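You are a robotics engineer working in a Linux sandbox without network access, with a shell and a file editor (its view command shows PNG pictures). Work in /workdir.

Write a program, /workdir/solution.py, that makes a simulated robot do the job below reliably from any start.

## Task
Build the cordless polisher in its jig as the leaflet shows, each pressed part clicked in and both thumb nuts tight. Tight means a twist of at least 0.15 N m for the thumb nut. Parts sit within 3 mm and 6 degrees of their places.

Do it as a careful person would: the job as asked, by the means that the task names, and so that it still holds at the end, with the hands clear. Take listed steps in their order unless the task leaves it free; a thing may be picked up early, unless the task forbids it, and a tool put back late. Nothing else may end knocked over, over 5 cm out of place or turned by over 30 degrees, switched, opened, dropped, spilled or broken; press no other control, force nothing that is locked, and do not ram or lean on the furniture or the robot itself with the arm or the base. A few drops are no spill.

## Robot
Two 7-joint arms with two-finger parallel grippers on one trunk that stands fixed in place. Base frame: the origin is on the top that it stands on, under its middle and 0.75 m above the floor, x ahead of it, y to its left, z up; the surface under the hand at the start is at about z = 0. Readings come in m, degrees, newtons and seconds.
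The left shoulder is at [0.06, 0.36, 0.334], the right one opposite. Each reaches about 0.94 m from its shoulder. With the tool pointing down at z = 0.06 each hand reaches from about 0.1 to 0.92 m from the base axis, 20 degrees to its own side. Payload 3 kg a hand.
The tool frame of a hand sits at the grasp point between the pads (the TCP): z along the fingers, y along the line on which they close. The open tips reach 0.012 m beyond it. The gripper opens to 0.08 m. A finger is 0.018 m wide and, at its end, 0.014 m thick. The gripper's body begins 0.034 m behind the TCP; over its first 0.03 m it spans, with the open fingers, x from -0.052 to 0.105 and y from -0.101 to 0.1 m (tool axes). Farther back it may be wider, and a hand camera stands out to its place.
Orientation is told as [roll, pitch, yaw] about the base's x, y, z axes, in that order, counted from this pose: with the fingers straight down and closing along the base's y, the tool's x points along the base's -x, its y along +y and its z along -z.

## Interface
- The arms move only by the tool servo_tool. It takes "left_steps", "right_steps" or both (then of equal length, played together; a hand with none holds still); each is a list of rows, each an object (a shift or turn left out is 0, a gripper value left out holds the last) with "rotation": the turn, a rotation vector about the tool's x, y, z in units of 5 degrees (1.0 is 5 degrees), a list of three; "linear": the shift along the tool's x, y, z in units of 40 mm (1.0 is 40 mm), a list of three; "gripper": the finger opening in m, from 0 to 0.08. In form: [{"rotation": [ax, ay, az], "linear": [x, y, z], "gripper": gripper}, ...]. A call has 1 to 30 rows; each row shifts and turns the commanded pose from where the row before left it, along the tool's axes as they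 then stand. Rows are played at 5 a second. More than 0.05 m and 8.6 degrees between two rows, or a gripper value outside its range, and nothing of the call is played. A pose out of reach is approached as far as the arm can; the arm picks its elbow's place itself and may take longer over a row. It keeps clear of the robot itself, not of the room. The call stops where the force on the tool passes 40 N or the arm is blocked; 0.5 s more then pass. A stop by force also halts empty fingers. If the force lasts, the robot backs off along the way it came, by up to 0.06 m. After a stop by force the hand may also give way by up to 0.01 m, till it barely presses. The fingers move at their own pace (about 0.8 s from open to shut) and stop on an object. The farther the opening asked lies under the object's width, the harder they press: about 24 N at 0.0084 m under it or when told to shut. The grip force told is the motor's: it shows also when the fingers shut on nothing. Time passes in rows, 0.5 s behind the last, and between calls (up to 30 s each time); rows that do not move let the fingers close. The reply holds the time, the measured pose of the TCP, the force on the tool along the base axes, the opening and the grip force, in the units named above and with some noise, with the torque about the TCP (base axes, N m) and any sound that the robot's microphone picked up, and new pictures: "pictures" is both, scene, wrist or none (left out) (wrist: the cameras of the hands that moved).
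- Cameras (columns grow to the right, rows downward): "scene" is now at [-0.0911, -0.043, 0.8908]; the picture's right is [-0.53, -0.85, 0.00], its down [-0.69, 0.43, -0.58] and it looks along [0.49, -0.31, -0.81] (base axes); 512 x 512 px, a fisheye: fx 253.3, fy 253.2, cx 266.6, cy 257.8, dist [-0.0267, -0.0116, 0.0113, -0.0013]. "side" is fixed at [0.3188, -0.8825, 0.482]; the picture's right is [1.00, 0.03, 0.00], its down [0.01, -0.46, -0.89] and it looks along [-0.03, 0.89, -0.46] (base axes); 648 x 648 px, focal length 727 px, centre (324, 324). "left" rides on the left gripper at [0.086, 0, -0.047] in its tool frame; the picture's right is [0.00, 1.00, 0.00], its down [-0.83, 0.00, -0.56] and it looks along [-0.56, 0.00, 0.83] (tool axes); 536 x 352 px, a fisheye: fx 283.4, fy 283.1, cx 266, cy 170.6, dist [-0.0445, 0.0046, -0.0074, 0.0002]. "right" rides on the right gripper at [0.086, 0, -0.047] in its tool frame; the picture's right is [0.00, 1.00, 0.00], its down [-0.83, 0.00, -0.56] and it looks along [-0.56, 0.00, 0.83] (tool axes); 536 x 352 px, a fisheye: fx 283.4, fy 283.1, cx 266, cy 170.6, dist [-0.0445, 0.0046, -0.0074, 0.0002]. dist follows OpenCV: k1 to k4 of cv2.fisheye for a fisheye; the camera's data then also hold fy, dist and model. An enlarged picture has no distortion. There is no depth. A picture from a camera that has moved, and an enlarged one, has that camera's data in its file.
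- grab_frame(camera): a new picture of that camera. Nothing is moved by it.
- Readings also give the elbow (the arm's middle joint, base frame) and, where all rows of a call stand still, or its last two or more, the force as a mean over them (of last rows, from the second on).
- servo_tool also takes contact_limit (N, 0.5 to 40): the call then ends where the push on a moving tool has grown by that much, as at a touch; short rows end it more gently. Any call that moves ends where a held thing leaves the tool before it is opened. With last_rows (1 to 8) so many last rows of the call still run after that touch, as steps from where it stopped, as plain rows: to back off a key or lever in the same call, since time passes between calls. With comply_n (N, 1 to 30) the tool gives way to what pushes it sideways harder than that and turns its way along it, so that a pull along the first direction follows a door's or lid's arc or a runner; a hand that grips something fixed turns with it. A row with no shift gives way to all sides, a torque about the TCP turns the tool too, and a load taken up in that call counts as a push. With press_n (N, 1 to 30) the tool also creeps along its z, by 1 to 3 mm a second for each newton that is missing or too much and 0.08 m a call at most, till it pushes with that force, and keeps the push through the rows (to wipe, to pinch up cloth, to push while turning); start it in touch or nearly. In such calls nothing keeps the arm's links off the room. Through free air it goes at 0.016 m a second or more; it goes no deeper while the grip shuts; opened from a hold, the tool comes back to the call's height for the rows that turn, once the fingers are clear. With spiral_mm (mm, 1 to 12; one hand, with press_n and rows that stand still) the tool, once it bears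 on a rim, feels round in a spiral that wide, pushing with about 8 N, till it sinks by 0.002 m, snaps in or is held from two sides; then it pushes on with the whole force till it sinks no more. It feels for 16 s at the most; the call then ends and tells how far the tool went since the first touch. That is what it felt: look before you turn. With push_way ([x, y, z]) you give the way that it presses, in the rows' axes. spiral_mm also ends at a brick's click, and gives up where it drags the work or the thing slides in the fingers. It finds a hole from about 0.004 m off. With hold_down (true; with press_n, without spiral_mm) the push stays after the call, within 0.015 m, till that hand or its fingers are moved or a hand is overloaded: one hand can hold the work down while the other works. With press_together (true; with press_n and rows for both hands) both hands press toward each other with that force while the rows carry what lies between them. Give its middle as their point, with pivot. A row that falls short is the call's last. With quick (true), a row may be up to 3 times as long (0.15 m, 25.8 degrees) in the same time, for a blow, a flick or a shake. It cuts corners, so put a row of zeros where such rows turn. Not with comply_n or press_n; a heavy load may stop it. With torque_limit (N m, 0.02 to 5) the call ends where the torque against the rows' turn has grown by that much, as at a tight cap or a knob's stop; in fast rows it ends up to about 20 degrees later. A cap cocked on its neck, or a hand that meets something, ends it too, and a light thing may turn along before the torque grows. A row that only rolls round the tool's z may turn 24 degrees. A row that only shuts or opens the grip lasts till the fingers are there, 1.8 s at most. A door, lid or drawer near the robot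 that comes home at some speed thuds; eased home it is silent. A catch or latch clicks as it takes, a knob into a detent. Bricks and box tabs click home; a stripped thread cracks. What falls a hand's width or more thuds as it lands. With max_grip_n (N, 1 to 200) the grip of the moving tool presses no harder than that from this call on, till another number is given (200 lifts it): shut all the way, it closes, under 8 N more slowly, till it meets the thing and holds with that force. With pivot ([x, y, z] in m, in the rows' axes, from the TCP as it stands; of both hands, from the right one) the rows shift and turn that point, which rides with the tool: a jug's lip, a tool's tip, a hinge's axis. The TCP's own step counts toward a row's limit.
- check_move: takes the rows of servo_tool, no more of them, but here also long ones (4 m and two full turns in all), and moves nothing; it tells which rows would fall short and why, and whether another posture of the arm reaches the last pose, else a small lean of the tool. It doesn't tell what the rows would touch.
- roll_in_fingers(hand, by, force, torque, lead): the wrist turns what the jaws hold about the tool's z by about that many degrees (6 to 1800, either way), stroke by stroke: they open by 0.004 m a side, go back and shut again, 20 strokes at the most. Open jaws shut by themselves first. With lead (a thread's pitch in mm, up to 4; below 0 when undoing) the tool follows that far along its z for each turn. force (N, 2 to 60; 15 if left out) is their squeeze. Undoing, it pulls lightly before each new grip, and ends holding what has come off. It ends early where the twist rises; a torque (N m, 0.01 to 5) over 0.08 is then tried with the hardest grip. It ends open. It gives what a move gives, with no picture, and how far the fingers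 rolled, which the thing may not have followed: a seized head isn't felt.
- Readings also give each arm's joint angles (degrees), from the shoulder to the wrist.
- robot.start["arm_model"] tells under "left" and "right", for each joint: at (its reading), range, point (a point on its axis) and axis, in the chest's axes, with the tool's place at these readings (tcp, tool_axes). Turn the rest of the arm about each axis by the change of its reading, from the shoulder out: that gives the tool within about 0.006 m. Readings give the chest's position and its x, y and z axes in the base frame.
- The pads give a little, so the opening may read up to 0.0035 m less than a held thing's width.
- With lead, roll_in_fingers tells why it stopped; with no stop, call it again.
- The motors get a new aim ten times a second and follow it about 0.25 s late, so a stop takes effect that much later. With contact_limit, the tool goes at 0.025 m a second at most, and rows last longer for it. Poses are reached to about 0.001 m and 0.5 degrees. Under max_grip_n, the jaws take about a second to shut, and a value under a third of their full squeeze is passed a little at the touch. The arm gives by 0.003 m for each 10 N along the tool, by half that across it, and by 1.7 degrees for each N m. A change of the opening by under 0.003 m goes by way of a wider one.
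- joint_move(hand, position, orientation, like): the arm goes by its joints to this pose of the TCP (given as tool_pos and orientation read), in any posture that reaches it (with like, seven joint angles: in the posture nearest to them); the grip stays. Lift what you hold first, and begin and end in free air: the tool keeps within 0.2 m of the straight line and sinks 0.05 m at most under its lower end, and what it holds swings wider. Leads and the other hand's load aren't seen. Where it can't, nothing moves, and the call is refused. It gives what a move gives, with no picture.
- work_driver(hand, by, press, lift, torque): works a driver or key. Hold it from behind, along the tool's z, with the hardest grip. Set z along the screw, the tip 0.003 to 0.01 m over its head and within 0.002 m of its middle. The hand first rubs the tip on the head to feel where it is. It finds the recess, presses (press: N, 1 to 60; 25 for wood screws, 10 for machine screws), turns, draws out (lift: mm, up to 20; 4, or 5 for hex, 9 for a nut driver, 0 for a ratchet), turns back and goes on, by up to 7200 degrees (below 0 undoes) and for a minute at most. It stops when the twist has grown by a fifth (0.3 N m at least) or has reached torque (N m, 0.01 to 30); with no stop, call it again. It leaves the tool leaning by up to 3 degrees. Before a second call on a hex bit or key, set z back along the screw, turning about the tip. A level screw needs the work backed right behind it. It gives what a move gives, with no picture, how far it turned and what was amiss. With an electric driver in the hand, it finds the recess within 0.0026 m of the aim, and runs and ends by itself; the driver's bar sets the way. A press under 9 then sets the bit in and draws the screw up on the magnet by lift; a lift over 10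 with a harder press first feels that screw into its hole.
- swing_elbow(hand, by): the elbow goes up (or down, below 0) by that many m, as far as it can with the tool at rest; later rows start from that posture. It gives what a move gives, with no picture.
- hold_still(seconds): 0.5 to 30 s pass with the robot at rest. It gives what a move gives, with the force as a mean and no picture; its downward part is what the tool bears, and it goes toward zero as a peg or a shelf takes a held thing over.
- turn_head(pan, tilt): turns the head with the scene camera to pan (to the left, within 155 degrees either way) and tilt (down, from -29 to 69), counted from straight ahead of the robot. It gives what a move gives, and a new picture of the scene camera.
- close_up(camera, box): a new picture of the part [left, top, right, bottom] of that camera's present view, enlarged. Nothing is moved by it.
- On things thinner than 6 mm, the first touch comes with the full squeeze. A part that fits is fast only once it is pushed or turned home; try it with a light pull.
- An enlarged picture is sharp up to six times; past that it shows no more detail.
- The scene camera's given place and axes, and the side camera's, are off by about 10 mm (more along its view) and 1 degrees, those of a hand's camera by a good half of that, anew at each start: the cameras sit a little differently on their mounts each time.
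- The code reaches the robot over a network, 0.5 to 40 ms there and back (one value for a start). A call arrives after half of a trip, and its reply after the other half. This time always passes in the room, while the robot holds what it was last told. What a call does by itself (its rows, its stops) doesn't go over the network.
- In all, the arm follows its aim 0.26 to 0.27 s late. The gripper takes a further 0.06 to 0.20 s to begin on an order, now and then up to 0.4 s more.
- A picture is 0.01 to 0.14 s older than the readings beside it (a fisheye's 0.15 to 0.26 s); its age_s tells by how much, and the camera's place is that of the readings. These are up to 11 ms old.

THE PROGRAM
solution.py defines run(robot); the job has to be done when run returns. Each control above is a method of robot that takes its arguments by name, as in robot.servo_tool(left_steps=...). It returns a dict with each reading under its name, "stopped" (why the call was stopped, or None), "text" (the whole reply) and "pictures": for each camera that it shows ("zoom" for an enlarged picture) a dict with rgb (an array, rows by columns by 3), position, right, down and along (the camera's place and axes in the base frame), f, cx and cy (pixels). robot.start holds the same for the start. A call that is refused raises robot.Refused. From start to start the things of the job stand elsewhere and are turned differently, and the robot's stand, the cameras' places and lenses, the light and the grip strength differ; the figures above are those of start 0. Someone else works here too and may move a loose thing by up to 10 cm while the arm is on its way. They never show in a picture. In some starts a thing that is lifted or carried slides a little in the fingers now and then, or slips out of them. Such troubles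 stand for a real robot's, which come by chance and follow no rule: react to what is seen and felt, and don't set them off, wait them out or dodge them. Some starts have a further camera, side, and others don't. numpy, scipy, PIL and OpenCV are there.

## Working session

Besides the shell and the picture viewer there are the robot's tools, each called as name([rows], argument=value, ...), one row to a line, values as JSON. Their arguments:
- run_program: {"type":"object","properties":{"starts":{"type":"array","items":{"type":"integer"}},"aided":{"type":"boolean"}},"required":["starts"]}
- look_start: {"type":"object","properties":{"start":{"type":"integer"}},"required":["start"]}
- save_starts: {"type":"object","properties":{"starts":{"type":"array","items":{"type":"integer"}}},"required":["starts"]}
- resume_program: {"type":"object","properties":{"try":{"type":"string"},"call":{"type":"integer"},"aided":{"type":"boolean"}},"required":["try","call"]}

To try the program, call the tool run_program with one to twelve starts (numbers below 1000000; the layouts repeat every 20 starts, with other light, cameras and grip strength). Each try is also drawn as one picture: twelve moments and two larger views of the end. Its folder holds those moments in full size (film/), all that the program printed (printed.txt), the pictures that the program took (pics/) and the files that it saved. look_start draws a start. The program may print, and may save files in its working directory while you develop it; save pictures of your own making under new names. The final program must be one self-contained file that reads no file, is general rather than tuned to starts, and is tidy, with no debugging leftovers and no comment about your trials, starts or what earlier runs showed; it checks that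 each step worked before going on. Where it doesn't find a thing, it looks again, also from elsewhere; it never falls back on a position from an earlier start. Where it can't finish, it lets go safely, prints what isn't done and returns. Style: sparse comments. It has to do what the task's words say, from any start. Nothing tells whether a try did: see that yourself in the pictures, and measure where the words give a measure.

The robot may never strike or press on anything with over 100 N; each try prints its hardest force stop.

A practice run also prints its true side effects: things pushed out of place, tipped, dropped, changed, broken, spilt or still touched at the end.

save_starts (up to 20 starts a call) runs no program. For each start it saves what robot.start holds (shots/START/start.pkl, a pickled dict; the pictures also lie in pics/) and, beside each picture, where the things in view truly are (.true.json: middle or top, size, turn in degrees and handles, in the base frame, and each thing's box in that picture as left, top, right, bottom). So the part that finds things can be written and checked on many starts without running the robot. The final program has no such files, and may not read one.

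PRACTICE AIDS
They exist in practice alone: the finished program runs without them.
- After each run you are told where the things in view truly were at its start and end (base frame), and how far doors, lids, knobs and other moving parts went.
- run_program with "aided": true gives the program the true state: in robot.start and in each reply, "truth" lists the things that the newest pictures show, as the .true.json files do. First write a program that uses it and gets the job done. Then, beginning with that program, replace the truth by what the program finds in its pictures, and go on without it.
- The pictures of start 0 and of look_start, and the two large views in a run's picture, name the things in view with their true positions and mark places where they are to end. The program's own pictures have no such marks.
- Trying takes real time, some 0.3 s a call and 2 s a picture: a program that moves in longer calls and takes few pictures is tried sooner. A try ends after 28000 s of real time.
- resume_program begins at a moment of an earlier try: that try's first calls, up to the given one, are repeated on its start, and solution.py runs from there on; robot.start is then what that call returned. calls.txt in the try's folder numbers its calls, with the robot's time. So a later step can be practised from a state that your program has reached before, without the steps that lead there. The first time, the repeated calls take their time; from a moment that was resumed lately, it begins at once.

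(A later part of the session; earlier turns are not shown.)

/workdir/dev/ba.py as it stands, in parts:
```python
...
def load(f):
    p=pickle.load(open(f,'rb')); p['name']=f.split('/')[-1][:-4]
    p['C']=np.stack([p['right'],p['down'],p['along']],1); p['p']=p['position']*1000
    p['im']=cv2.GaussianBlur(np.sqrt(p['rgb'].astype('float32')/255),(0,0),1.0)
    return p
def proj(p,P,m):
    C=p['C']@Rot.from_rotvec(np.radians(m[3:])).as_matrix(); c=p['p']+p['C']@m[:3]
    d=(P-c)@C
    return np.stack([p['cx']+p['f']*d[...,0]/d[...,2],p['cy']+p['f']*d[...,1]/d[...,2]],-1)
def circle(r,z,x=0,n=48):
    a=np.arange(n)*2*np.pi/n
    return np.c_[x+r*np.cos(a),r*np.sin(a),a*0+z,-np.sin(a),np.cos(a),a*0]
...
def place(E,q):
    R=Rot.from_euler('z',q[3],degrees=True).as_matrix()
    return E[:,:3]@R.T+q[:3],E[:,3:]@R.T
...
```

```bash
cd /workdir; cat > /tmp/t4.py <<'E'
import sys; sys.path.insert(0,'dev')
from ba import *
cal=pickle.load(open('/tmp/cal.pkl','rb')); x=cal['R']; print(cal)
V=[load(f) for f in sorted(glob.glob('runs/006_start0/R_sh*.pkl'))]
ims=[]
for p in V:
    for u in (32,-123):
        P=np.vstack([place(circle(2.5,48,u),x[6:])[0],place(circle(3,4,u),x[6:])[0]])
        c=proj(p,P[:48].mean(0)[None],x[:6])[0]
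        if 30<c[0]<500 and 30<c[1]<500:
            im=cv2.resize(p['rgb'][...,::-1],None,fx=3,fy=3,interpolation=cv2.INTER_CUBIC)
            for q in proj(p,P[::4],x[:6]): cv2.circle(im,(int((q[0]*3+1)*16),int((q[1]*3+1)*16)),16,(0,255,0),-1,cv2.LINE_AA,4)
            t=cv2.getRectSubPix(im,(200,200),(float(c[0]*3),float(c[1]*3-30))); cv2.putText(t,f'{u} {p["name"]}',(2,12),0,.4,(255,255,255)); ims.append(t)
while len(ims)%6: ims.append(ims[0]*0)
cv2.imwrite('/tmp/a.png',np.vstack([np.hstack(ims[i:i+6]) for i in range(0,len(ims),6)]))
E
python /tmp/t4.py
```

```text
{'R': array([  2.26,  -3.2 ,  -4.4 ,   0.51,  -0.27,  -0.5 , 271.32, -30.57,   5.97,  90.02]), 'L': array([ -5.7 ,   4.15,   3.92,  -0.02,   0.22,   0.32, 270.94, -31.36,   6.  ,  89.97])}
```

View /tmp/a.png

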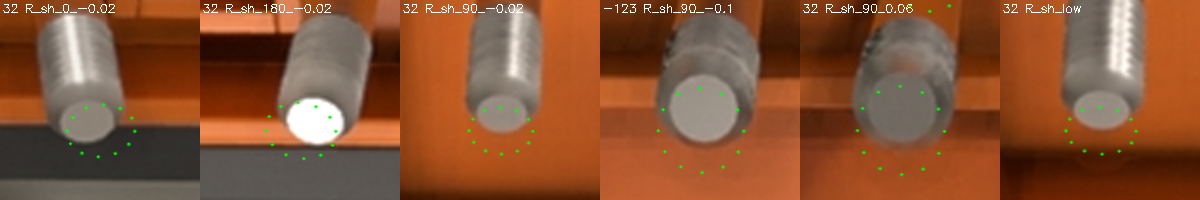

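```bash
cd /workdir; cat > /tmp/t4.py <<'E'
import sys; sys.path.insert(0,'dev')
from ba import *
cal=pickle.load(open('/tmp/cal.pkl','rb')); x=cal['R']
V={p['name']:p for p in [load(f) for f in sorted(glob.glob('runs/006_start0/R_sh*.pkl'))]}
obs=[('R_sh_0_-0.02',32,87,121),('R_sh_180_-0.02',32,115,121),('R_sh_90_-0.02',32,102,114),('R_sh_90_0.06',32,102,107),('R_sh_low',32,102,110),('R_sh_90_-0.1',-123,104,108)]
U=[]
for n,u,a,b in obs:
    c=proj(V[n],place(circle(2.5,48,u),x[6:])[0].mean(0)[None],x[:6])[0]
    U.append(np.array([(c[0]*3+a-99.5-1)/3,(c[1]*3-30+b-99.5-1)/3]))
def f(q): return np.concatenate([proj(V[n],place(np.array([[q[0] if u>0 else q[3],q[1],q[2],0,0,0]]),x[6:])[0],x[:6])[0]-w for (n,u,a,b),w in zip(obs,U)])
r=least_squares(f,[32,0,47,-123]);print(r.x,r.fun)
E
python /tmp/t4.py; python - <<'E'
import json,glob
for f in glob.glob('/workdir/shots/0/pics/*.true.json')[:1]:
    for t in json.load(open(f))['things']: print(t)
E
```

```text
[  31.06    0.08   46.92 -123.98] [-0.18 -0.25  0.22  0.5  -0.04 -0.65  0.17  0.6  -0.11  0.11 -0.53  0.01]
{'name': 'ball bearing', 'centre': [0.307, 0.155, 0.012], 'size': [0.026, 0.026, 0.011], 'yaw': -90.0, 'tilt': 0, 'foot_top_z': [0.006, 0.017], 'box': [332, 293, 349, 306]}
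{'name': 'spindle bush', 'centre': [0.227, 0.215, 0.012], 'size': [0.018, 0.018, 0.012], 'yaw': -90.0, 'tilt': 0, 'foot_top_z': [0.006, 0.018], 'box': [287, 278, 298, 288]}
{'name': 'motor', 'centre': [0.227, 0.285, 0.017], 'size': [0.054, 0.028, 0.022], 'yaw': -90.0, 'tilt': 0, 'foot_top_z': [0.006, 0.028], 'box': [286, 255, 304, 276]}
{'name': 'battery pack', 'centre': [0.302, 0.355, 0.016], 'size': [0.068, 0.038, 0.02], 'yaw': -90.0, 'tilt': 0, 'foot_top_z': [0.006, 0.026], 'box': [328, 240, 349, 263]}
{'name': 'top shell', 'centre': [0.316, -0.327, 0.018], 'size': [0.274, 0.056, 0.024], 'yaw': -90.0, 'tilt': 0, 'foot_top_z': [0.006, 0.03], 'box': [311, 410, 379, 619]}
{'name': 'balance ring', 'centre': [0.227, 0.355, 0.012], 'size': [0.032, 0.032, 0.012], 'yaw': -90.0, 'tilt': 0, 'foot_top_z': [0.006, 0.018], 'box': [289, 247, 307, 258]}
{'name': 'geared spindle', 'centre': [0.232, 0.155, 0.035], 'size': [0.027, 0.027, 0.058], 'yaw': -90.0, 'tilt': 0, 'foot_top_z': [0.006, 0.064], 'box': [284, 267, 302, 299]}
{'name': 'speed control', 'centre': [0.307, 0.215, 0.028], 'size': [0.018, 0.036, 0.043], 'yaw': -90.0, 'tilt': 0, 'foot_top_z': [0.006, 0.049], 'box': [330, 263, 352, 289]}
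{'name': 'switch', 'centre': [0.307, 0.27, 0.028], 'size': [0.016, 0.024, 0.043], 'yaw': -90.0, 'tilt': 0, 'foot_top_z': [0.006, 0.049], 'box': [334, 251, 348, 273]}
{'name': 'thumb nut', 'centre': [0.227, -0.21, 0.012], 'size': [0.02, 0.02, 0.012], 'yaw': -90.0, 'tilt': 0, 'foot_top_z': [0.006, 0.018], 'box': [258, 422, 276, 441]}
{'name': 'thumb nut', 'centre': [0.227, -0.265, 0.012], 'size': [0.02, 0.02, 0.012], 'yaw': -90.0, 'tilt': 0, 'foot_top_z': [0.006, 0.018], 'box': [252, 451, 271, 472]}
{'name': 'speed wheel', 'centre': [0.209, 0.06, 0.012], 'size': [0.016, 0.016, 0.011], 'yaw': -90.0, 'tilt': 0, 'foot_top_z': [0.006, 0.017], 'box': [267, 320, 279, 331]}
{'name': 'power button', 'centre': [0.209, -0.12, 0.012], 'size': [0.017, 0.017, 0.012], 'yaw': -90.0, 'tilt': 0, 'foot_top_z': [0.006, 0.018], 'box': [253, 382, 267, 397]}
{'name': 'backing plate', 'centre': [0.23, -0.345, 0.02], 'size': [0.05, 0.05, 0.027], 'yaw': -90.0, 'tilt': 0, 'foot_top_z': [0.006, 0.033], 'box': [229, 483, 282, 525]}
{'name': 'polishing pad', 'centre': [0.23, -0.43, 0.017], 'size': [0.056, 0.056, 0.022], 'yaw': -90.0, 'tilt': 0, 'foot_top_z': [0.006, 0.028], 'box': [211, 544, 277, 608]}
{'name': 'white helmet right vent slider', 'centre': [0.702, -0.182, 0.246], 'handles': [[0.702, -0.182, 0.246]], 'moves': 'slides', 'axis': [-0.52, -0.65, 0.55], 'now': -0.0, 'shut_open': [0.0, 0.009]}
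```

```bash
cd /workdir; cat > solution.py <<'E'
import numpy as np, cv2, pickle
from scipy.spatial.transform import Rotation as Rot
np.set_printoptions(suppress=True, precision=1, linewidth=200)
DOWN = np.diag([-1.0, 1.0, -1.0])
def axes(yaw, lean=0):
    return Rot.from_euler('ZY', [yaw, lean], degrees=True).as_matrix() @ DOWN
class Halt(Exception): pass
class Arm:
    def __init__(s, robot, hand):
        s.r, s.h = robot, hand; s.sg = 1 if hand == 'right' else -1
        s.take(robot.hold_still(seconds=.5)); s.sync()
    def take(s, r):
        s.last = r; s.pos = np.array(r[s.h + '_tool_pos']) * 1000
        s.R = Rot.from_euler('xyz', r[s.h + '_orientation'], degrees=True).as_matrix() @ DOWN
        s.F = np.array(r[s.h + '_force']); s.gap = r[s.h + '_finger_gap'] * 1000; s.q = np.array(r[s.h + '_joint angles'])
        for l in r['text'].split('\n'):
            if l.startswith('heard'): print('      ***', l, s.pos, r['t'])
        return r
    def sync(s): s.cp, s.cR = s.pos.copy(), s.R.copy()
    def log(s, tag):
        r = s.last
        extra = [l for l in r['text'].split('\n') if not l.startswith(('left', 'right_', 'right joints', 'chest', 'head', 't:', 'heard', 'stops so'))]
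        print(f"{r['t']:.0f} {tag:8s}", s.pos, r[s.h + '_orientation'], 'F', s.F, 'M', r[s.h + '_moment'], 'gap %.1f' % s.gap, r[s.h + '_gripper_force'], ' | '.join(extra)[:200].replace('the force on the tool changed by as much as was asked; the commanded pose now lies on the row\'s line, as far along as the tool got', 'touch'))
    def servo(s, rows, **kw):
        return s.take(s.r.servo_tool(**{s.h + '_steps': rows}, **kw))
    def go(s, p, R=None, grip=None, step=40, tail=0, **kw):
        p = np.array(p, float); R = s.cR if R is None else R
        rv = Rot.from_matrix(s.cR.T @ R).as_rotvec()
        n = int(max(1, np.ceil(np.linalg.norm(p - s.cp) / step), np.ceil(np.degrees(np.linalg.norm(rv)) / 8)))
        rows = [{'linear': ((s.cR @ Rot.from_rotvec(rv * i / n).as_matrix()).T @ (p - s.cp) / n / 40).tolist(), 'rotation': (np.degrees(rv) / n / 5).tolist()} for i in range(n)] + [{} for _ in range(tail)]
        if grip is not None: rows[0]['gripper'] = grip / 1000
        for i in range(0, len(rows), 30):
            r = s.servo(rows[i:i + 30], **kw)
            if r['stopped']:
                if 'contact_limit' not in kw: s.log('STOP'); raise Halt()
                d = (p - s.cp) / np.linalg.norm(p - s.cp)
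                s.cp = s.cp + d * ((s.pos - s.cp) @ d); return r
        s.cp, s.cR = p, R
        return r
    def grip(s, g, **kw): return s.servo([{'gripper': g / 1000}], **kw)
    def jump(s, p, yaw, lean=0):
        t0 = s.last['t']
        d = np.array(p[:2]) - [60, -360 * s.sg]; az = np.degrees(np.arctan2(d[1], d[0])) * s.sg
        r = np.hypot(*d) - 88; h = p[2] + 207 - 334; D = np.hypot(r, h)
        j2 = 90 - np.degrees(np.arctan2(h, r) + np.arccos(np.clip((326.6**2 + D * D - 392.8**2) / (2 * 326.6 * D), -1, 1))) - 14.6
        j4 = 206.7 - np.degrees(np.arccos(np.clip((326.6**2 + 392.8**2 - D * D) / (2 * 326.6 * 392.8), -1, 1)))
        R = axes(yaw, lean)
        s.take(s.r.joint_move(hand=s.h, position=(np.array(p) / 1000).tolist(), orientation=Rot.from_matrix(R @ DOWN).as_euler('xyz', degrees=True).tolist(), like=[az, j2, 0, j4, 0, 180 - j2 - j4, az - yaw * s.sg]))
        s.cp, s.cR = np.array(p, float), R
        print('   jump %.1fs' % (s.last['t'] - t0), s.pos - p, s.last[s.h + '_orientation'], s.q, s.last['stopped'])
    def fine(s, p, tol=0.35):
        p = np.array(p, float); s.go(p); es = []
        for k in range(4):
            e = p - s.pos; es.append(np.round(e[:2], 1).tolist())
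            if np.hypot(*e[:2]) < tol or k == 3: break
            if np.hypot(*e[:2]) > 5: s.log('FAR'); raise Halt()
            s.go(s.cp + np.r_[e[:2] * .7, 0])
        print('   fine', es)
    def down(s, z, lim=4, step=1.5):
        return s.go([s.cp[0], s.cp[1], z], step=step, contact_limit=lim)
    def up(s, z):
        return s.go([s.cp[0], s.cp[1], z], step=20)
    def press(s, n, rows=10, **kw):
        r = s.servo([{} for _ in range(rows)], press_n=n, **kw); s.sync(); return r
    def snap(s, box=[158, 132, 378, 352]):
        s.r.close_up(camera=s.h, box=box)
    def pick(s, name, xy, tip, yaw, w, lean=0, fly=130):
        print('==', name)
        s.jump([*xy, fly], yaw, lean); s.go([*xy, 6 + tip + 12 + 25], grip=min(80, w + 14)); s.fine([*xy, 6 + tip + 12 + 4]); s.down(6 + tip + 12, 5)
        s.grip(0); s.log('grip')
        s.go(s.cp + [0, 0, 15], step=5); s.up(fly); s.snap()
    def over(s, xy, z, yaw, lean=0, fly=130):
        s.jump([*xy, fly], yaw, lean); s.fine([*xy, z])
    def roll(s, deg, dz=0, rate=24):
        n = int(np.ceil(abs(deg) / rate))
        return [{'rotation': [0, 0, deg / n / 5], 'linear': [0, 0, dz / n / 40]} for _ in range(n)]

def run(robot):
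    L, R = Arm(robot, 'left'), Arm(robot, 'right')
    def ramp(A, ns=(8, 16, 24)):
        for n in ns: A.press(n, 6, comply_n=2); A.log(f'press{n}')
    def put(A, rim, goal, ns=(8, 14, 20)):
        A.down(goal - 3, 4); A.log('down')
        if A.pos[2] > rim - 1.5: A.press(6, 5, spiral_mm=3); A.log('spiral')
        ramp(A, ns)
    try:
        ramp(L, (10,)); L.grip(70); L.up(130)
        for nm, a, b in (('nut1', [227, -210], [272, 1.3]), ('nut2', [227, -265], [272, -154])):
            L.pick(nm, a, 3, -90, 20)
            L.over(b, 71, 40)
            put(L, 68, 64, (5,))
            L.servo(L.roll(L.q[6] + 195, 0.8), torque_limit=0.1); L.log('first')
            for k in range(14):
                L.servo([{'gripper': 0.028}] + [{'linear': [0, 0, -(68 - L.pos[2]) / 40]}] + L.roll(L.q[6] - 100)); 
                L.servo([{'linear': [0, 0, (L.pos[2] - 59.5) / 40]}, {'gripper': 0.0155}]); L.log('regrip')
                r = L.servo(L.roll(L.q[6] + 195, 0.8), torque_limit=0.1); L.log('turn')
                if r['stopped']: break
            L.grip(0); L.log('hard')
            for k in range(3):
                r = L.servo(L.roll(20, 0, 2) + [{}, {}, {}], torque_limit=0.2); L.log('tight')
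                if abs(r['left_moment'][2]) > .2: break
            L.servo([{}, {}, {}]); L.log('still')
            L.grip(28); L.sync(); L.up(130); L.jump([*b, 130], -90); L.snap([188, 60, 348, 220])
        L.pick('button', [209, -120], 3, -90, 17); L.over([272, -57], 71, -90); put(L, 68, 60); L.grip(30); L.up(130)
        L.pick('wheel', [209, 60], 3, -90, 16); L.over([272, -30], 71, -90); put(L, 68, 60); L.grip(30); L.up(130); L.snap([188, 60, 348, 220])
        L.up(300); L.jump([300, 640, 500], 40)
        R.jump([300, 0, 300], 90)
        R.pick('ring', [227, 355], 3, 180, 32); R.over([272, 80], 86, 180); put(R, 83, 58); R.grip(46); R.up(130); R.snap([188, 60, 348, 220])
        R.up(300); R.jump([300, -640, 500], -40); L.jump([300, 0, 300], -90)
        L.pick('plate', [230, -345], 8, -90, 50); L.over([272, 80], 91, -90); put(L, 88, 75); L.grip(64); L.up(150); L.snap([188, 60, 348, 220])
        for lean in (0, -4, -8, -12, -16, -22):
            try: L.jump([230, -430, 130], -90, lean)
            except robot.Refused as e: print(lean, e); continue
            d = L.cR.T @ [0, 0, -105]
            txt = robot.check_move(left_steps=[{'linear': (d / 40).tolist()}])['text']; print(lean, txt[:200])
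            if 'every row' in txt: break
        L.pick('pad', [230, -430], 8, -90, 56, lean, 150); L.over([272, 80], 107, -90, lean, 150); put(L, 104, 95); L.grip(72); L.up(160); L.snap([188, 60, 348, 220])
    except Halt:
        pass
E
```

```text
(no output)
```

resume_program(try="010_start0", call=266)

```text
start 0: the program crashed; ended at 440 s after 64 calls; force stops 0; side effects: none; picture: runs/012_start0/film.png
truly, at the start (base frame, m): ball bearing middle [0.307, 0.155, 0.012], turned -90.0 degrees; spindle bush middle [0.227, 0.215, 0.012], turned -90.0 degrees; motor middle [0.227, 0.285, 0.017], turned -90.0 degrees; battery pack middle [0.302, 0.355, 0.016], turned -90.0 degrees; top shell middle [0.316, -0.327, 0.018], turned -90.0 degrees; balance ring middle [0.227, 0.355, 0.012], turned -90.0 degrees; geared spindle middle [0.232, 0.155, 0.035], turned -90.0 degrees; speed control middle [0.307, 0.215, 0.028], turned -90.0 degrees; switch middle [0.307, 0.27, 0.028], turned -90.0 degrees; thumb nut middle [0.227, -0.21, 0.012], turned -90.0 degrees; thumb nut middle [0.227, -0.265, 0.012], turned -90.0 degrees; speed wheel middle [0.209, 0.06, 0.012], turned -90.0 degrees; power button middle [0.209, -0.12, 0.012], turned -90.0 degrees; backing plate middle [0.23, -0.345, 0.02], turned -90.0 degrees; polishing pad middle [0.23, -0.43, 0.017], turned -90.0 degrees; white helmet right vent slider middle [0.702, -0.182, 0.246], slid to -0.0 (shut 0.0, open 0.009)
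truly, at the end (base frame, m): ball bearing middle [0.273, 0.08, 0.016], turned -90.0 degrees; spindle bush middle [0.272, 0.079, 0.032], turned -91.0 degrees; motor middle [0.272, 0.038, 0.021], turned -90.0 degrees; battery pack middle [0.272, -0.107, 0.02], turned -90.0 degrees; top shell middle [0.272, -0.03, 0.031], turned -90.0 degrees; balance ring middle [0.227, 0.355, 0.012], turned -90.0 degrees; geared spindle middle [0.272, 0.08, 0.039], turned -90.0 degrees; speed control middle [0.272, -0.03, 0.032], turned -90.0 degrees; switch middle [0.272, -0.057, 0.032], turned -90.0 degrees; thumb nut middle [0.272, 0.001, 0.049], turned 29.0 degrees; thumb nut middle [0.227, -0.265, 0.012], turned -90.0 degrees; speed wheel middle [0.209, 0.06, 0.012], turned -90.0 degrees; power button middle [0.209, -0.12, 0.012], turned -90.0 degrees; backing plate middle [0.23, -0.345, 0.02], turned -90.0 degrees; polishing pad middle [0.23, -0.43, 0.017], turned -90.0 degrees; polisher housing middle [0.272, -0.03, 0.03], turned -90.0 degrees
truly, parts that move: white helmet right vent slider slides from 0 (shut) to 9 (open) mm: -0 at the start, -0 to -0 on the way, -0 at the end; white helmet visor turns from 0 (shut) to 75 (open) degrees: -0 at the start, -0 to -0 on the way, -0 at the end; red helmet right vent slider slides from 0 (shut) to 9 (open) mm: -0 at the start, -0 to -0 on the way, -0 at the end
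4  1.7  3.9] M [0.01, 0.02, 0.0] gap 19.2 9.7 
419 turn     [272.2   1.2  59.1] [-0.1, 0.1, 92.4] F [-0.9 -1.   0.6] M [-0.01, 0.04, 0.02] gap 18.8 8.5 
424 regrip   [272.8   1.3  61.3] [-0.1, -0.1, -4.8] F [-0.9  0.4  7.1] M [0.03, -0.01, 0.05] gap 19.0 9.1 
426 turn     [272.   -0.3  61.1] [0.1, 0.0, -85.8] F [ 0.2 -0.8  1.2] M [0.0, 0.03, 0.07] gap 18.1 9.8 stopped in row 4 (left hand): the torque grew by the amount asked; the commanded pose is now the measured one
427 hard     [272.   -0.2  61.1] [0.1, 0.0, -85.8] F [ 0.7 -0.8  1.3] M [0.03, 0.06, 0.01] gap 17.7 24.4 
428 tight    [272.    0.   61.2] [0.0, -0.1, -88.6] F [-0.4 -0.1 -0.2] M [-0.03, -0.03, 0.02] gap 17.7 24.6 stopped in row 3 (left hand): the torque grew by the amount asked; the commanded pose is now the measured one
431 tight    [271.6  -0.2  61.2] [0.0, -0.1, -108.4] F [-0.5  0.1  0.4] M [0.01, -0.03, 0.02] gap 18.7 24.1 
434 tight    [271.3   0.2  61.3] [0.0, -0.1, -128.7] F [-2.4  1.9  0.1] M [-0.04, -0.02, 0.06] gap 17.3 24.2 
436 still    [271.3   0.1  61.3] [0.0, -0.1, -128.7] F [-1.9  1.4  1.5] M [0.02, -0.04, 0.05] gap 17.3 23.8 
   jump 2.7s [-0.3  0.2 -0.2] [0.0, 0.2, -90.0] [ 47.7   1.2  11.6 153.3  -0.9  25.6 -29.9] None
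== nut2
Traceback (most recent call last):
  File "solution.py", line 89, in run
    L.pick(nm, a, 3, -90, 20)
    ~~~~~~^^^^^^^^^^^^^^^^^^^
  File "solution.py", line 69, in pick
    s.jump([*xy, fly], yaw, lean); s.go([*xy, 6 + tip + 12 + 25], grip=min(80, w + 14)); s.fine([*xy, 6 + tip + 12 + 4]); s.down(6 + tip + 12, 5)
    ~~~~~~^^^^^^^^^^^^^^^^^^^^^^^
  File "solution.py", line 48, in jump
    s.take(s.r.joint_move(hand=s.h, position=(np.array(p) / 1000).tolist(), orientation=Rot.from_matrix(R @ DOWN).as_euler('xyz', degrees=True).tolist(), like=[az, j2, 0, j4, 0, 180 - j2 - j4, az - yaw * s.sg]))
           ~~~~~~~~~~~~~~^^^^^^^^^^^^^^^^^^^^^^^^^^^^^^^^^^^^^^^^^^^^^^^^^^^^^^^^^^^^^^^^^^^^^^^^^^^^^^^^^^^^^^^^^^^^^^^^^^^^^^^^^^^^^^^^^^^^^^^^^^^^^^^^^^^^^^^^^^^^^^^^^^^^^^^^^^^^^^^^^^^^^^^^^^^^^^^^^^^^^^^^^
Refused: it found no way there; nothing moved
```

```bash
cd /workdir; cut -c1-260 runs/012_start0/printed.txt | head -48
```

```text
322 press10  [271.7 -30.5  39.3] [0.0, 0.2, -89.8] F [-2.1  0.6 11.1] M [-0.23, 0.0, 0.02] gap 55.5 24.2 
== nut1
   jump 2.0s [-0.5 -0.2  0.4] [0.0, 0.1, -90.0] [ 73.3  24.1   0.4 117.8  -0.3  38.3 -16.1] None
   fine [[0.1, -0.5], [0.3, -0.9], [-0.1, 0.6], [-0.2, 0.7]]
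334 grip     [ 227.  -210.4   20.8] [0.0, 0.1, -90.0] F [-0.9 -1.  -0.7] M [-0.04, 0.01, 0.0] gap 18.8 23.2 
   jump 3.4s [ 0.5 -0.1  0.2] [0.4, -0.2, 39.8] [ 63.    1.3  -3.6 153.   -0.1  26.1  99.3] None
   fine [[0.4, -0.8], [0.4, 0.4], [-0.2, -0.4], [-0.2, -0.4]]
345 down     [272.4   0.8  63.7] [0.0, 0.1, 40.2] F [-0.1  0.1 -0.6] M [0.01, -0.01, 0.0] gap 18.8 24.1 stopped in row 7 (left hand): touch
347 press5   [272.4   0.7  63.6] [0.0, 0.1, 40.2] F [-1.2  1.5  5. ] M [0.04, 0.03, 0.01] gap 18.8 24.2 
350 first    [272.2   1.   62.7] [0.0, -0.1, 105.0] F [-0.7  1.9  7.6] M [-0.02, -0.06, -0.02] gap 18.8 23.7 
355 regrip   [272.6   0.6  60.3] [-0.2, 0.2, 1.5] F [-0.9 -0.1  3.9] M [0.01, 0.02, -0.02] gap 18.7 9.9 
357 turn     [272.1   0.7  59.6] [-0.2, 0.0, 98.4] F [ 1.  -0.6  4.2] M [0.05, 0.03, 0.02] gap 17.8 7.7 
362 regrip   [272.8   1.1  59.4] [-0.1, 0.1, -0.6] F [0.2 0.5 0.3] M [-0.01, 0.01, 0.0] gap 18.8 9.3 
365 turn     [272.4   1.9  58.9] [-0.1, -0.1, 97.1] F [-0.8 -0.5  0.3] M [-0.04, 0.0, 0.0] gap 18.7 8.6 
369 regrip   [272.5   1.3  60. ] [0.0, 0.1, -1.5] F [-1.   0.4  0.5] M [-0.02, -0.04, 0.0] gap 19.1 9.4 
372 turn     [272.3   1.6  59.2] [-0.2, 0.0, 96.1] F [-0.3  0.   0.1] M [-0.01, -0.02, -0.04] gap 19.1 9.7 
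376 regrip   [272.5   1.   61.8] [-0.1, 0.0, -2.2] F [0.2 0.9 5.6] M [0.02, 0.01, -0.03] gap 19.3 10.6 
379 turn     [272.1   0.7  59.7] [-0.3, 0.1, 95.2] F [-0.5  1.3  2.8] M [0.03, 0.03, -0.03] gap 18.0 6.8 
384 regrip   [272.6   0.7  60.4] [0.0, -0.3, -3.1] F [-0.4  1.2  4. ] M [-0.04, 0.01, -0.02] gap 18.1 6.8 
387 turn     [272.2   1.3  59. ] [0.0, -0.1, 94.0] F [-0.3  1.2  4.1] M [0.03, -0.01, -0.03] gap 18.1 6.0 
392 regrip   [272.1   0.8  60.5] [-0.1, 0.1, -3.2] F [0.3 1.1 3.5] M [0.01, -0.01, -0.04] gap 18.2 6.6 
394 turn     [271.9   1.2  59.5] [-0.2, 0.0, 93.9] F [-0.9  3.   5.8] M [0.05, 0.02, -0.02] gap 18.2 7.3 
399 regrip   [272.2   1.5  60.2] [0.0, 0.0, -3.5] F [0.4 0.6 1. ] M [-0.03, 0.0, 0.01] gap 18.9 6.8 
402 turn     [272.4   1.   58.9] [-0.1, 0.2, 92.9] F [-0.7  0.2  0.2] M [0.0, -0.01, -0.02] gap 18.3 5.4 
406 regrip   [272.5   1.   60. ] [-0.1, 0.0, -4.2] F [-1.1  0.1  3.9] M [0.02, 0.01, 0.02] gap 18.2 7.3 
411 turn     [272.3   1.3  59. ] [0.0, 0.0, 93.3] F [ 0.2 -0.8  0.3] M [0.0, -0.01, 0.03] gap 19.1 9.7 
416 regrip   [271.8   1.1  60.6] [0.3, 0.0, -4.0] F [-1.4  1.7  3.9] M [0.01, 0.02, 0.0] gap 19.2 9.7 
419 turn     [272.2   1.2  59.1] [-0.1, 0.1, 92.4] F [-0.9 -1.   0.6] M [-0.01, 0.04, 0.02] gap 18.8 8.5 
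424 regrip   [272.8   1.3  61.3] [-0.1, -0.1, -4.8] F [-0.9  0.4  7.1] M [0.03, -0.01, 0.05] gap 19.0 9.1 
426 turn     [272.   -0.3  61.1] [0.1, 0.0, -85.8] F [ 0.2 -0.8  1.2] M [0.0, 0.03, 0.07] gap 18.1 9.8 stopped in row 4 (left hand): the torque grew by the amount asked; the commanded pose is now the measured one
427 hard     [272.   -0.2  61.1] [0.1, 0.0, -85.8] F [ 0.7 -0.8  1.3] M [0.03, 0.06, 0.01] gap 17.7 24.4 
428 tight    [272.    0.   61.2] [0.0, -0.1, -88.6] F [-0.4 -0.1 -0.2] M [-0.03, -0.03, 0.02] gap 17.7 24.6 stopped in row 3 (left hand): the torque grew by the amount asked; the commanded pose is now the measured one
431 tight    [271.6  -0.2  61.2] [0.0, -0.1, -108.4] F [-0.5  0.1  0.4] M [0.01, -0.03, 0.02] gap 18.7 24.1 
434 tight    [271.3   0.2  61.3] [0.0, -0.1, -128.7] F [-2.4  1.9  0.1] M [-0.04, -0.02, 0.06] gap 17.3 24.2 
436 still    [271.3   0.1  61.3] [0.0, -0.1, -128.7] F [-1.9  1.4  1.5] M [0.02, -0.04, 0.05] gap 17.3 23.8 
   jump 2.7s [-0.3  0.2 -0.2] [0.0, 0.2, -90.0] [ 47.7   1.2  11.6 153.3  -0.9  25.6 -29.9] None
== nut2
Traceback (most recent call last):
  File "solution.py", line 89, in run
    L.pick(nm, a, 3, -90, 20)
    ~~~~~~^^^^^^^^^^^^^^^^^^^
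  File "solution.py", line 69, in pick
    s.jump([*xy, fly], yaw, lean); s.go([*xy, 6 + tip + 12 + 25], grip=min(80, w + 14)); s.fine([*xy, 6 + tip + 12 + 4]); s.down(6 + tip + 12, 5)
    ~~~~~~^^^^^^^^^^^^^^^^^^^^^^^
```

```bash
cd /workdir; python - <<'E'
s=open('solution.py').read()
i=s.index('def run(robot)')
s=s[:i]+'''def run(robot):
    L, R = Arm(robot, 'left'), Arm(robot, 'right')
    def ramp(A, ns=(8, 16, 24)):
        for n in ns: A.press(n, 6, comply_n=2); A.log(f'press{n}')
    def put(A, rim, goal, ns=(8, 14, 20)):
        A.down(goal - 3, 4); A.log('down')
        if A.pos[2] > rim - 1.5: A.press(6, 5, spiral_mm=3); A.log('spiral')
        ramp(A, ns)
    def truth():
        r = robot.grab_frame(camera='left'); T = r['truth']
        T = T['left'] if isinstance(T, dict) and 'left' in T else T
        T = T['things'] if isinstance(T, dict) else T
        print('        ', [(t['centre'], t['yaw'], t.get('foot_top_z')) for t in T if 'nut' in t['name'] and t['centre'][2] > .03])
    def yaw(): return L.last['left_orientation'][2]
    def spin(to, frm, dz=0, rate=24, **kw):
        return L.servo(L.roll(frm - to, dz, rate), **kw)
    try:
        ramp(L, (10,)); L.grip(70); L.up(130)
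        for nm, a, b in (('nut1', [227, -210], [272, 1.2]),):
            L.pick(nm, a, 3, -90, 20)
            L.over(b, 71, 45)
            put(L, 68, 64, (4,)); truth()
            spin(-225, 45, 1.2, torque_limit=0.1); L.log('first'); truth()
            for k in range(12):
                y = yaw() - 360 * (yaw() > 60)
                L.servo([{'gripper': 0.026}, {}] + [{'linear': [0, 0, -(68 - L.pos[2]) / 40]}] + L.roll(y - 45))
                e = L.R.T @ (np.r_[b, 60] - L.pos)
                L.servo([{'linear': (e / 40).tolist()}, {}, {'gripper': 0.0145}]); L.log('regrip')
                r = spin(-225, 45, 0.75, torque_limit=0.1); L.log('turn'); truth()
                if r['stopped']: break
            y = yaw() - 360 * (yaw() > 60)
            L.servo([{'gripper': 0.026}, {}] + [{'linear': [0, 0, -(68 - L.pos[2]) / 40]}] + L.roll(y + 45))
            e = L.R.T @ (np.r_[b, 57] - L.pos)
            L.servo([{'linear': (e / 40).tolist()}, {}, {'gripper': 0.0}]); L.log('hard'); truth()
            for k in range(24):
                r = L.servo(L.roll(3, 0, 3) + [{}, {}]); L.log('tight')
                if k % 3 == 2: truth()
                if abs(r['left_moment'][2]) > .35: break
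            L.grip(28); L.sync(); L.up(130); L.snap([188, 60, 348, 220])
    except Halt:
        pass
'''
open('solution.py','w').write(s)
E
```

```text
(no output)
```

resume_program(try="010_start0", call=266, aided=true)

```text
start 0: the program ran to its end; ended at 448 s after 91 calls; force stops 0; side effects: none; picture: runs/013_start0/film.png
truly, at the start (base frame, m): ball bearing middle [0.307, 0.155, 0.012], turned -90.0 degrees; spindle bush middle [0.227, 0.215, 0.012], turned -90.0 degrees; motor middle [0.227, 0.285, 0.017], turned -90.0 degrees; battery pack middle [0.302, 0.355, 0.016], turned -90.0 degrees; top shell middle [0.316, -0.327, 0.018], turned -90.0 degrees; balance ring middle [0.227, 0.355, 0.012], turned -90.0 degrees; geared spindle middle [0.232, 0.155, 0.035], turned -90.0 degrees; speed control middle [0.307, 0.215, 0.028], turned -90.0 degrees; switch middle [0.307, 0.27, 0.028], turned -90.0 degrees; thumb nut middle [0.227, -0.21, 0.012], turned -90.0 degrees; thumb nut middle [0.227, -0.265, 0.012], turned -90.0 degrees; speed wheel middle [0.209, 0.06, 0.012], turned -90.0 degrees; power button middle [0.209, -0.12, 0.012], turned -90.0 degrees; backing plate middle [0.23, -0.345, 0.02], turned -90.0 degrees; polishing pad middle [0.23, -0.43, 0.017], turned -90.0 degrees; white helmet right vent slider middle [0.702, -0.182, 0.246], slid to -0.0 (shut 0.0, open 0.009)
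truly, at the end (base frame, m): spindle bush middle [0.273, 0.08, 0.032], turned -91.0 degrees; battery pack middle [0.272, -0.108, 0.02], turned -90.0 degrees; top shell middle [0.273, -0.03, 0.031], turned -90.0 degrees; balance ring middle [0.227, 0.355, 0.012], turned -90.0 degrees; geared spindle middle [0.273, 0.08, 0.039], turned -90.0 degrees; speed control middle [0.272, -0.03, 0.032], turned -90.0 degrees; switch middle [0.272, -0.057, 0.032], turned -90.0 degrees; thumb nut middle [0.272, 0.001, 0.049], turned 28.0 degrees; thumb nut middle [0.227, -0.265, 0.012], turned -90.0 degrees; speed wheel middle [0.209, 0.06, 0.012], turned -90.0 degrees; power button middle [0.209, -0.12, 0.012], turned -90.0 degrees; backing plate middle [0.23, -0.345, 0.02], turned -90.0 degrees; polishing pad middle [0.23, -0.43, 0.017], turned -90.0 degrees; polisher housing middle [0.272, -0.03, 0.03], turned -90.0 degrees; polisher board middle [0.272, -0.03, 0.009], turned -90.0 degrees; chin strap ring middle [0.451, 0.095, 0.005], turned -90.0 degrees
truly, parts that move: white helmet right vent slider slides from 0 (shut) to 9 (open) mm: -0 at the start, -0 to -0 on the way, -0 at the end; white helmet visor turns from 0 (shut) to 75 (open) degrees: -0 at the start, -0 to -0 on the way, -0 at the end
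57.5] [0.0, 0.0, -60.2] F [ 0.1 -0.5  0.4] M [0.02, -0.01, -0.03] gap 18.4 23.4 
425 tight    [271.8   2.1  57.5] [0.0, 0.0, -63.3] F [0.3 0.  0.5] M [0.0, 0.01, -0.05] gap 18.1 23.9 
         [([0.272, 0.001, 0.049], 43.0, [0.043, 0.055])]
426 tight    [271.8   2.2  57.5] [0.0, 0.0, -66.2] F [0.7 0.7 0.1] M [-0.04, 0.03, -0.07] gap 17.6 23.8 
427 tight    [271.8   2.2  57.5] [0.0, 0.0, -68.9] F [-0.3  0.6  0.2] M [0.0, 0.02, 0.07] gap 17.6 23.8 
428 tight    [271.9   2.2  57.5] [0.0, 0.0, -71.9] F [-0.1 -0.7  0. ] M [0.0, 0.01, 0.09] gap 17.6 24.6 
         [([0.272, 0.001, 0.049], 41.0, [0.043, 0.055])]
429 tight    [271.9   2.3  57.5] [0.0, 0.0, -74.9] F [ 0.4 -0.8 -0.2] M [-0.03, 0.0, 0.11] gap 17.6 24.5 
431 tight    [272.    2.3  57.5] [0.0, 0.0, -77.8] F [ 0.7 -0.5  0. ] M [-0.07, 0.03, 0.09] gap 17.6 24.7 
432 tight    [272.    2.3  57.5] [0.0, 0.0, -80.7] F [ 1.3 -0.4  0.5] M [-0.08, -0.03, 0.09] gap 17.6 23.5 
         [([0.272, 0.001, 0.049], 33.0, [0.043, 0.055])]
433 tight    [272.1   2.4  57.5] [0.0, -0.1, -83.7] F [-0.9 -0.3  0.4] M [-0.03, 0.01, 0.14] gap 17.6 24.2 
434 tight    [272.2   2.4  57.5] [0.0, 0.0, -86.7] F [ 0.2  0.3 -0.5] M [0.03, -0.05, 0.11] gap 17.8 24.3 
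435 tight    [272.2   2.   57.5] [0.0, 0.0, -89.6] F [0.9 0.2 0.3] M [0.02, 0.01, 0.17] gap 18.0 24.4 
         [([0.272, 0.001, 0.049], 29.0, [0.043, 0.055])]
436 tight    [272.3   2.2  57.5] [0.0, 0.0, -92.6] F [-0.6  0.3  0.4] M [0.03, 0.05, 0.17] gap 18.1 24.2 
437 tight    [272.3   2.2  57.5] [0.0, 0.0, -95.8] F [ 1.   0.2 -0.3] M [-0.05, 0.02, 0.13] gap 18.7 24.0 
438 tight    [272.3   2.2  57.5] [0.0, 0.0, -98.7] F [ 0.3 -1.6  0.3] M [0.05, 0.03, 0.11] gap 18.7 24.0 
         [([0.272, 0.001, 0.049], 28.0, [0.043, 0.055])]
440 tight    [272.2   1.7  57.5] [0.1, 0.0, -101.7] F [ 2.8 -1.7  0.4] M [0.02, 0.01, 0.14] gap 18.8 23.9 
441 tight    [272.3   1.7  57.5] [0.0, 0.0, -105.1] F [1.2 0.3 0.3] M [0.0, -0.01, 0.05] gap 18.8 24.4 
442 tight    [272.3   1.6  57.5] [0.0, 0.1, -107.9] F [ 0.2  0.  -0.1] M [-0.01, 0.04, 0.07] gap 18.8 24.2 
         [([0.272, 0.001, 0.049], 28.0, [0.043, 0.055])]
443 tight    [272.4   1.7  57.5] [0.0, 0.1, -110.9] F [-0.1  0.5  0.1] M [-0.01, 0.0, 0.04] gap 18.8 23.9 
444 tight    [272.4   1.7  57.5] [0.0, 0.1, -113.8] F [ 0.5 -0.4  1.5] M [-0.02, -0.03, 0.02] gap 19.0 24.3 
445 tight    [272.4   1.6  57.5] [0.0, 0.0, -116.8] F [-0.2 -0.2  0. ] M [0.07, -0.05, -0.02] gap 18.4 23.9 
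         [([0.272, 0.001, 0.049], 28.0, [0.043, 0.055])]
```

```bash
cd /workdir; cut -c1-200 runs/013_start0/printed.txt | head -56
```

```text
322 press10  [271.7 -30.5  39.3] [0.0, 0.2, -89.8] F [-2.1  0.6 11.1] M [-0.23, 0.0, 0.02] gap 55.5 24.2 
== nut1
   jump 2.0s [ 0.1 -0.2 -0.4] [-0.1, 0.0, -90.0] [ 73.7  24.2   0.  117.8   0.1  38.1 -16.4] None
   fine [[-0.4, -0.6], [0.0, -0.3]]
332 grip     [ 226.9 -210.    21.1] [-0.1, 0.0, -90.0] F [ 0.4 -0.2 -0.2] M [0.02, 0.0, -0.01] gap 18.9 23.8 
   jump 3.6s [ 0.4 -0.3  0.3] [-0.1, -0.1, 44.6] [ 65.8   1.2  -6.3 153.3   0.   25.4 104.1] None
   fine [[0.3, 0.1]]
341 down     [271.9   1.3  63.9] [-0.1, -0.1, 45.1] F [-0.3  1.1  0. ] M [-0.01, -0.01, 0.01] gap 18.9 23.7 stopped in row 7 (left hand): touch
343 press4   [272.    1.2  63.9] [-0.1, -0.1, 45.1] F [-0.3  1.2  3.8] M [0.02, 0.02, 0.0] gap 18.9 24.7 
         [([0.272, 0.001, 0.055], 45.0, [0.049, 0.061])]
346 first    [271.8   1.3  63. ] [-0.2, 0.1, 135.1] F [-0.9  2.1  7.6] M [-0.02, -0.01, 0.03] gap 18.9 23.7 
         [([0.272, 0.001, 0.054], 135.0, [0.048, 0.06])]
351 regrip   [271.1   0.7  60.4] [0.1, 0.0, 44.9] F [-0.2 -0.3 -0.3] M [0.0, 0.02, 0.01] gap 19.3 11.6 
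354 turn     [272.    0.2  59.5] [0.1, 0.3, 134.4] F [ 1.8 -1.1  2. ] M [0.0, -0.07, -0.03] gap 19.3 12.0 
         [([0.271, 0.001, 0.053], -135.0, [0.047, 0.059])]
360 regrip   [271.9   1.4  58.9] [-0.2, 0.2, 45.7] F [ 0.3 -0.4 -0.4] M [0.04, 0.07, 0.02] gap 19.3 12.6 
363 turn     [272.    2.2  58.1] [0.0, 0.0, 135.0] F [-2.9  3.1  3.8] M [-0.01, 0.04, -0.02] gap 19.3 12.4 
         [([0.272, 0.001, 0.053], -45.0, [0.047, 0.059])]
369 regrip   [272.8   1.7  60.5] [0.1, 0.1, 45.4] F [-1.8  1.   2.6] M [0.02, 0.01, -0.05] gap 19.0 11.5 
372 turn     [272.5   1.5  59.7] [-0.1, 0.1, 135.1] F [-2.8  2.3  3.4] M [0.0, 0.07, -0.03] gap 19.0 11.5 
         [([0.273, 0.001, 0.052], 45.0, [0.046, 0.058])]
378 regrip   [271.5   0.7  60.1] [0.0, 0.1, 45.4] F [ 0.5 -0.9  0.2] M [0.01, 0.02, -0.04] gap 19.2 11.9 
381 turn     [272.    0.2  59.3] [0.1, 0.1, 134.9] F [-0.8  1.3  4.4] M [0.03, -0.06, -0.04] gap 19.2 12.3 
         [([0.272, 0.0, 0.051], 138.0, [0.045, 0.057])]
386 regrip   [272.2   1.1  60.9] [-0.2, 0.1, 45.3] F [0.  0.7 0.7] M [0.01, 0.01, 0.0] gap 19.2 12.2 
389 turn     [272.1   0.9  59.7] [-0.2, 0.1, 135.2] F [-0.2  0.2  3.3] M [0.0, -0.03, -0.04] gap 17.9 8.7 
         [([0.272, 0.001, 0.05], -113.0, [0.044, 0.056])]
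395 regrip   [272.1   2.   60.4] [0.0, 0.1, 45.3] F [ 0.6  0.2 -0.1] M [0.01, 0.0, 0.02] gap 18.2 9.2 
398 turn     [271.5   1.9  59.5] [0.2, -0.2, 134.9] F [-1.   1.4  3.1] M [-0.02, -0.02, -0.01] gap 18.2 9.6 
         [([0.272, 0.002, 0.05], -22.0, [0.044, 0.056])]
404 regrip   [271.9   1.3  60.5] [-0.1, 0.1, 45.6] F [0.3 0.9 0. ] M [0.04, 0.02, -0.02] gap 17.8 10.1 
407 turn     [271.5   0.6  59.8] [0.1, 0.2, 135.2] F [-0.2  0.1  3.8] M [0.08, -0.07, 0.0] gap 17.8 9.7 
         [([0.271, 0.001, 0.049], 68.0, [0.043, 0.055])]
413 regrip   [271.8   1.4  59. ] [0.1, 0.1, 45.0] F [ 0.5 -1.1 -0.1] M [0.02, 0.02, 0.0] gap 18.0 9.2 
414 turn     [272.    1.3  59.3] [0.0, 0.0, 21.6] F [-0.3 -0.3  1. ] M [0.03, 0.03, 0.05] gap 17.8 9.6 stopped in row 3 (left hand): the torque grew by the amount asked; the commanded pose is now the 
         [([0.272, 0.001, 0.049], 44.0, [0.043, 0.055])]
418 hard     [271.6   2.   57.5] [0.1, -0.1, -45.1] F [-0.1 -0.3  0.5] M [-0.03, -0.01, -0.01] gap 18.7 23.9 
         [([0.272, 0.001, 0.049], 44.0, [0.043, 0.055])]
419 tight    [271.7   2.   57.5] [0.0, 0.0, -48.0] F [-2.   1.6  0.8] M [-0.03, 0.03, 0.08] gap 18.7 23.8 
420 tight    [271.9   1.9  57.5] [0.0, 0.0, -50.8] F [0.1 0.6 0.3] M [0.03, -0.02, 0.0] gap 18.7 23.9 
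422 tight    [271.8   2.   57.5] [0.0, 0.0, -54.1] F [ 0.  -0.1  0. ] M [0.02, 0.0, 0.0] gap 18.7 24.1 
         [([0.272, 0.001, 0.049], 43.0, [0.043, 0.055])]
423 tight    [271.8   2.   57.5] [0.0, 0.0, -56.9] F [0.7 0.8 0.6] M [0.04, -0.01, -0.03] gap 18.3 24.2 
424 tight    [271.8   2.   57.5] [0.0, 0.0, -60.2] F [ 0.1 -0.5  0.4] M [0.02, -0.01, -0.03] gap 18.4 23.4 
425 tight    [271.8   2.1  57.5] [0.0, 0.0, -63.3] F [0.3 0.  0.5] M [0.0, 0.01, -0.05] gap 18.1 23.9 
         [([0.272, 0.001, 0.049], 43.0, [0.043, 0.055])]
426 tight    [271.8   2.2  57.5] [0.0, 0.0, -66.2] F [0.7 0.7 0.1] M [-0.04, 0.03, -0.07] gap 17.6 23.8 
427 tight    [271.8   2.2  57.5] [0.0, 0.0, -68.9] F [-0.3  0.6  0.2] M [0.0, 0.02, 0.07] gap 17.6 23.8 
428 tight    [271.9   2.2  57.5] [0.0, 0.0, -71.9] F [-0.1 -0.7  0. ] M [0.0, 0.01, 0.09] gap 17.6 24.6 
         [([0.272, 0.001, 0.049], 41.0, [0.043, 0.055])]
429 tight    [271.9   2.3  57.5] [0.0, 0.0, -74.9] F [ 0.4 -0.8 -0.2] M [-0.03, 0.0, 0.11] gap 17.6 24.5 
431 tight    [272.    2.3  57.5] [0.0, 0.0, -77.8] F [ 0.7 -0.5  0. ] M [-0.07, 0.03, 0.09] gap 17.6 24.7 
432 tight    [272.    2.3  57.5] [0.0, 0.0, -80.7] F [ 1.3 -0.4  0.5] M [-0.08, -0.03, 0.09] gap 17.6 23.5 
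         [([0.272, 0.001, 0.049], 33.0, [0.043, 0.055])]
433 tight    [272.1   2.4  57.5] [0.0, -0.1, -83.7] F [-0.9 -0.3  0.4] M [-0.03, 0.01, 0.14] gap 17.6 24.2 
434 tight    [272.2   2.4  57.5] [0.0, 0.0, -86.7] F [ 0.2  0.3 -0.5] M [0.03, -0.05, 0.11] gap 17.8 24.3 
```

```bash
cd /workdir; grep -n "" runs/013_start0/calls.txt | sed -n '310,326p' | tr '\n' ';'; python - <<'E'
s=open('solution.py').read()
i=s.index('    try:\n        ramp(L, (10,))')
open('/tmp/head.py','w').write(s[:i])
s=s[:i]+'''    b = [272, 1.2]
    def regrip(to, z=57.5):
        y = yaw() - 360 * (yaw() > 60)
        L.servo([{'gripper': 0.026}, {}] + [{'linear': [0, 0, -(68 - L.pos[2]) / 40]}] + L.roll(y - to))
        e = L.R.T @ (np.r_[b, z] - L.pos)
        L.servo([{'linear': (e / 40).tolist()}, {}, {'gripper': 0.0}]); L.log('hard')
    regrip(-90); truth()
    for tq in (0.16, 0.2, 0.25, 0.35):
        r = L.take(robot.roll_in_fingers(hand='left', by=90, force=24, torque=tq, lead=1.0)); L.log(f'roll{tq}'); print([l for l in r['text'].split('\\n') if not l.startswith(('left', 'right', 'chest'))]); truth()
'''
open('solution.py','w').write(s)
E
```

```text
310:310 397.8 s servo_tool;311:311 397.8 s grab_frame;312:312 402.2 s servo_tool;313:313 403.7 s servo_tool;314:314 406.6 s servo_tool;315:315 406.6 s grab_frame;316:316 410.6 s servo_tool;317:317 412.9 s servo_tool;318:318 413.9 s servo_tool;319:319 413.9 s grab_frame;320:320 416.6 s servo_tool;321:321 418.1 s servo_tool;322:322 418.1 s grab_frame;323:323 419.2 s servo_tool;324:324 420.4 s servo_tool;325:325 421.5 s servo_tool;326:326 421.5 s grab_frame;
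```

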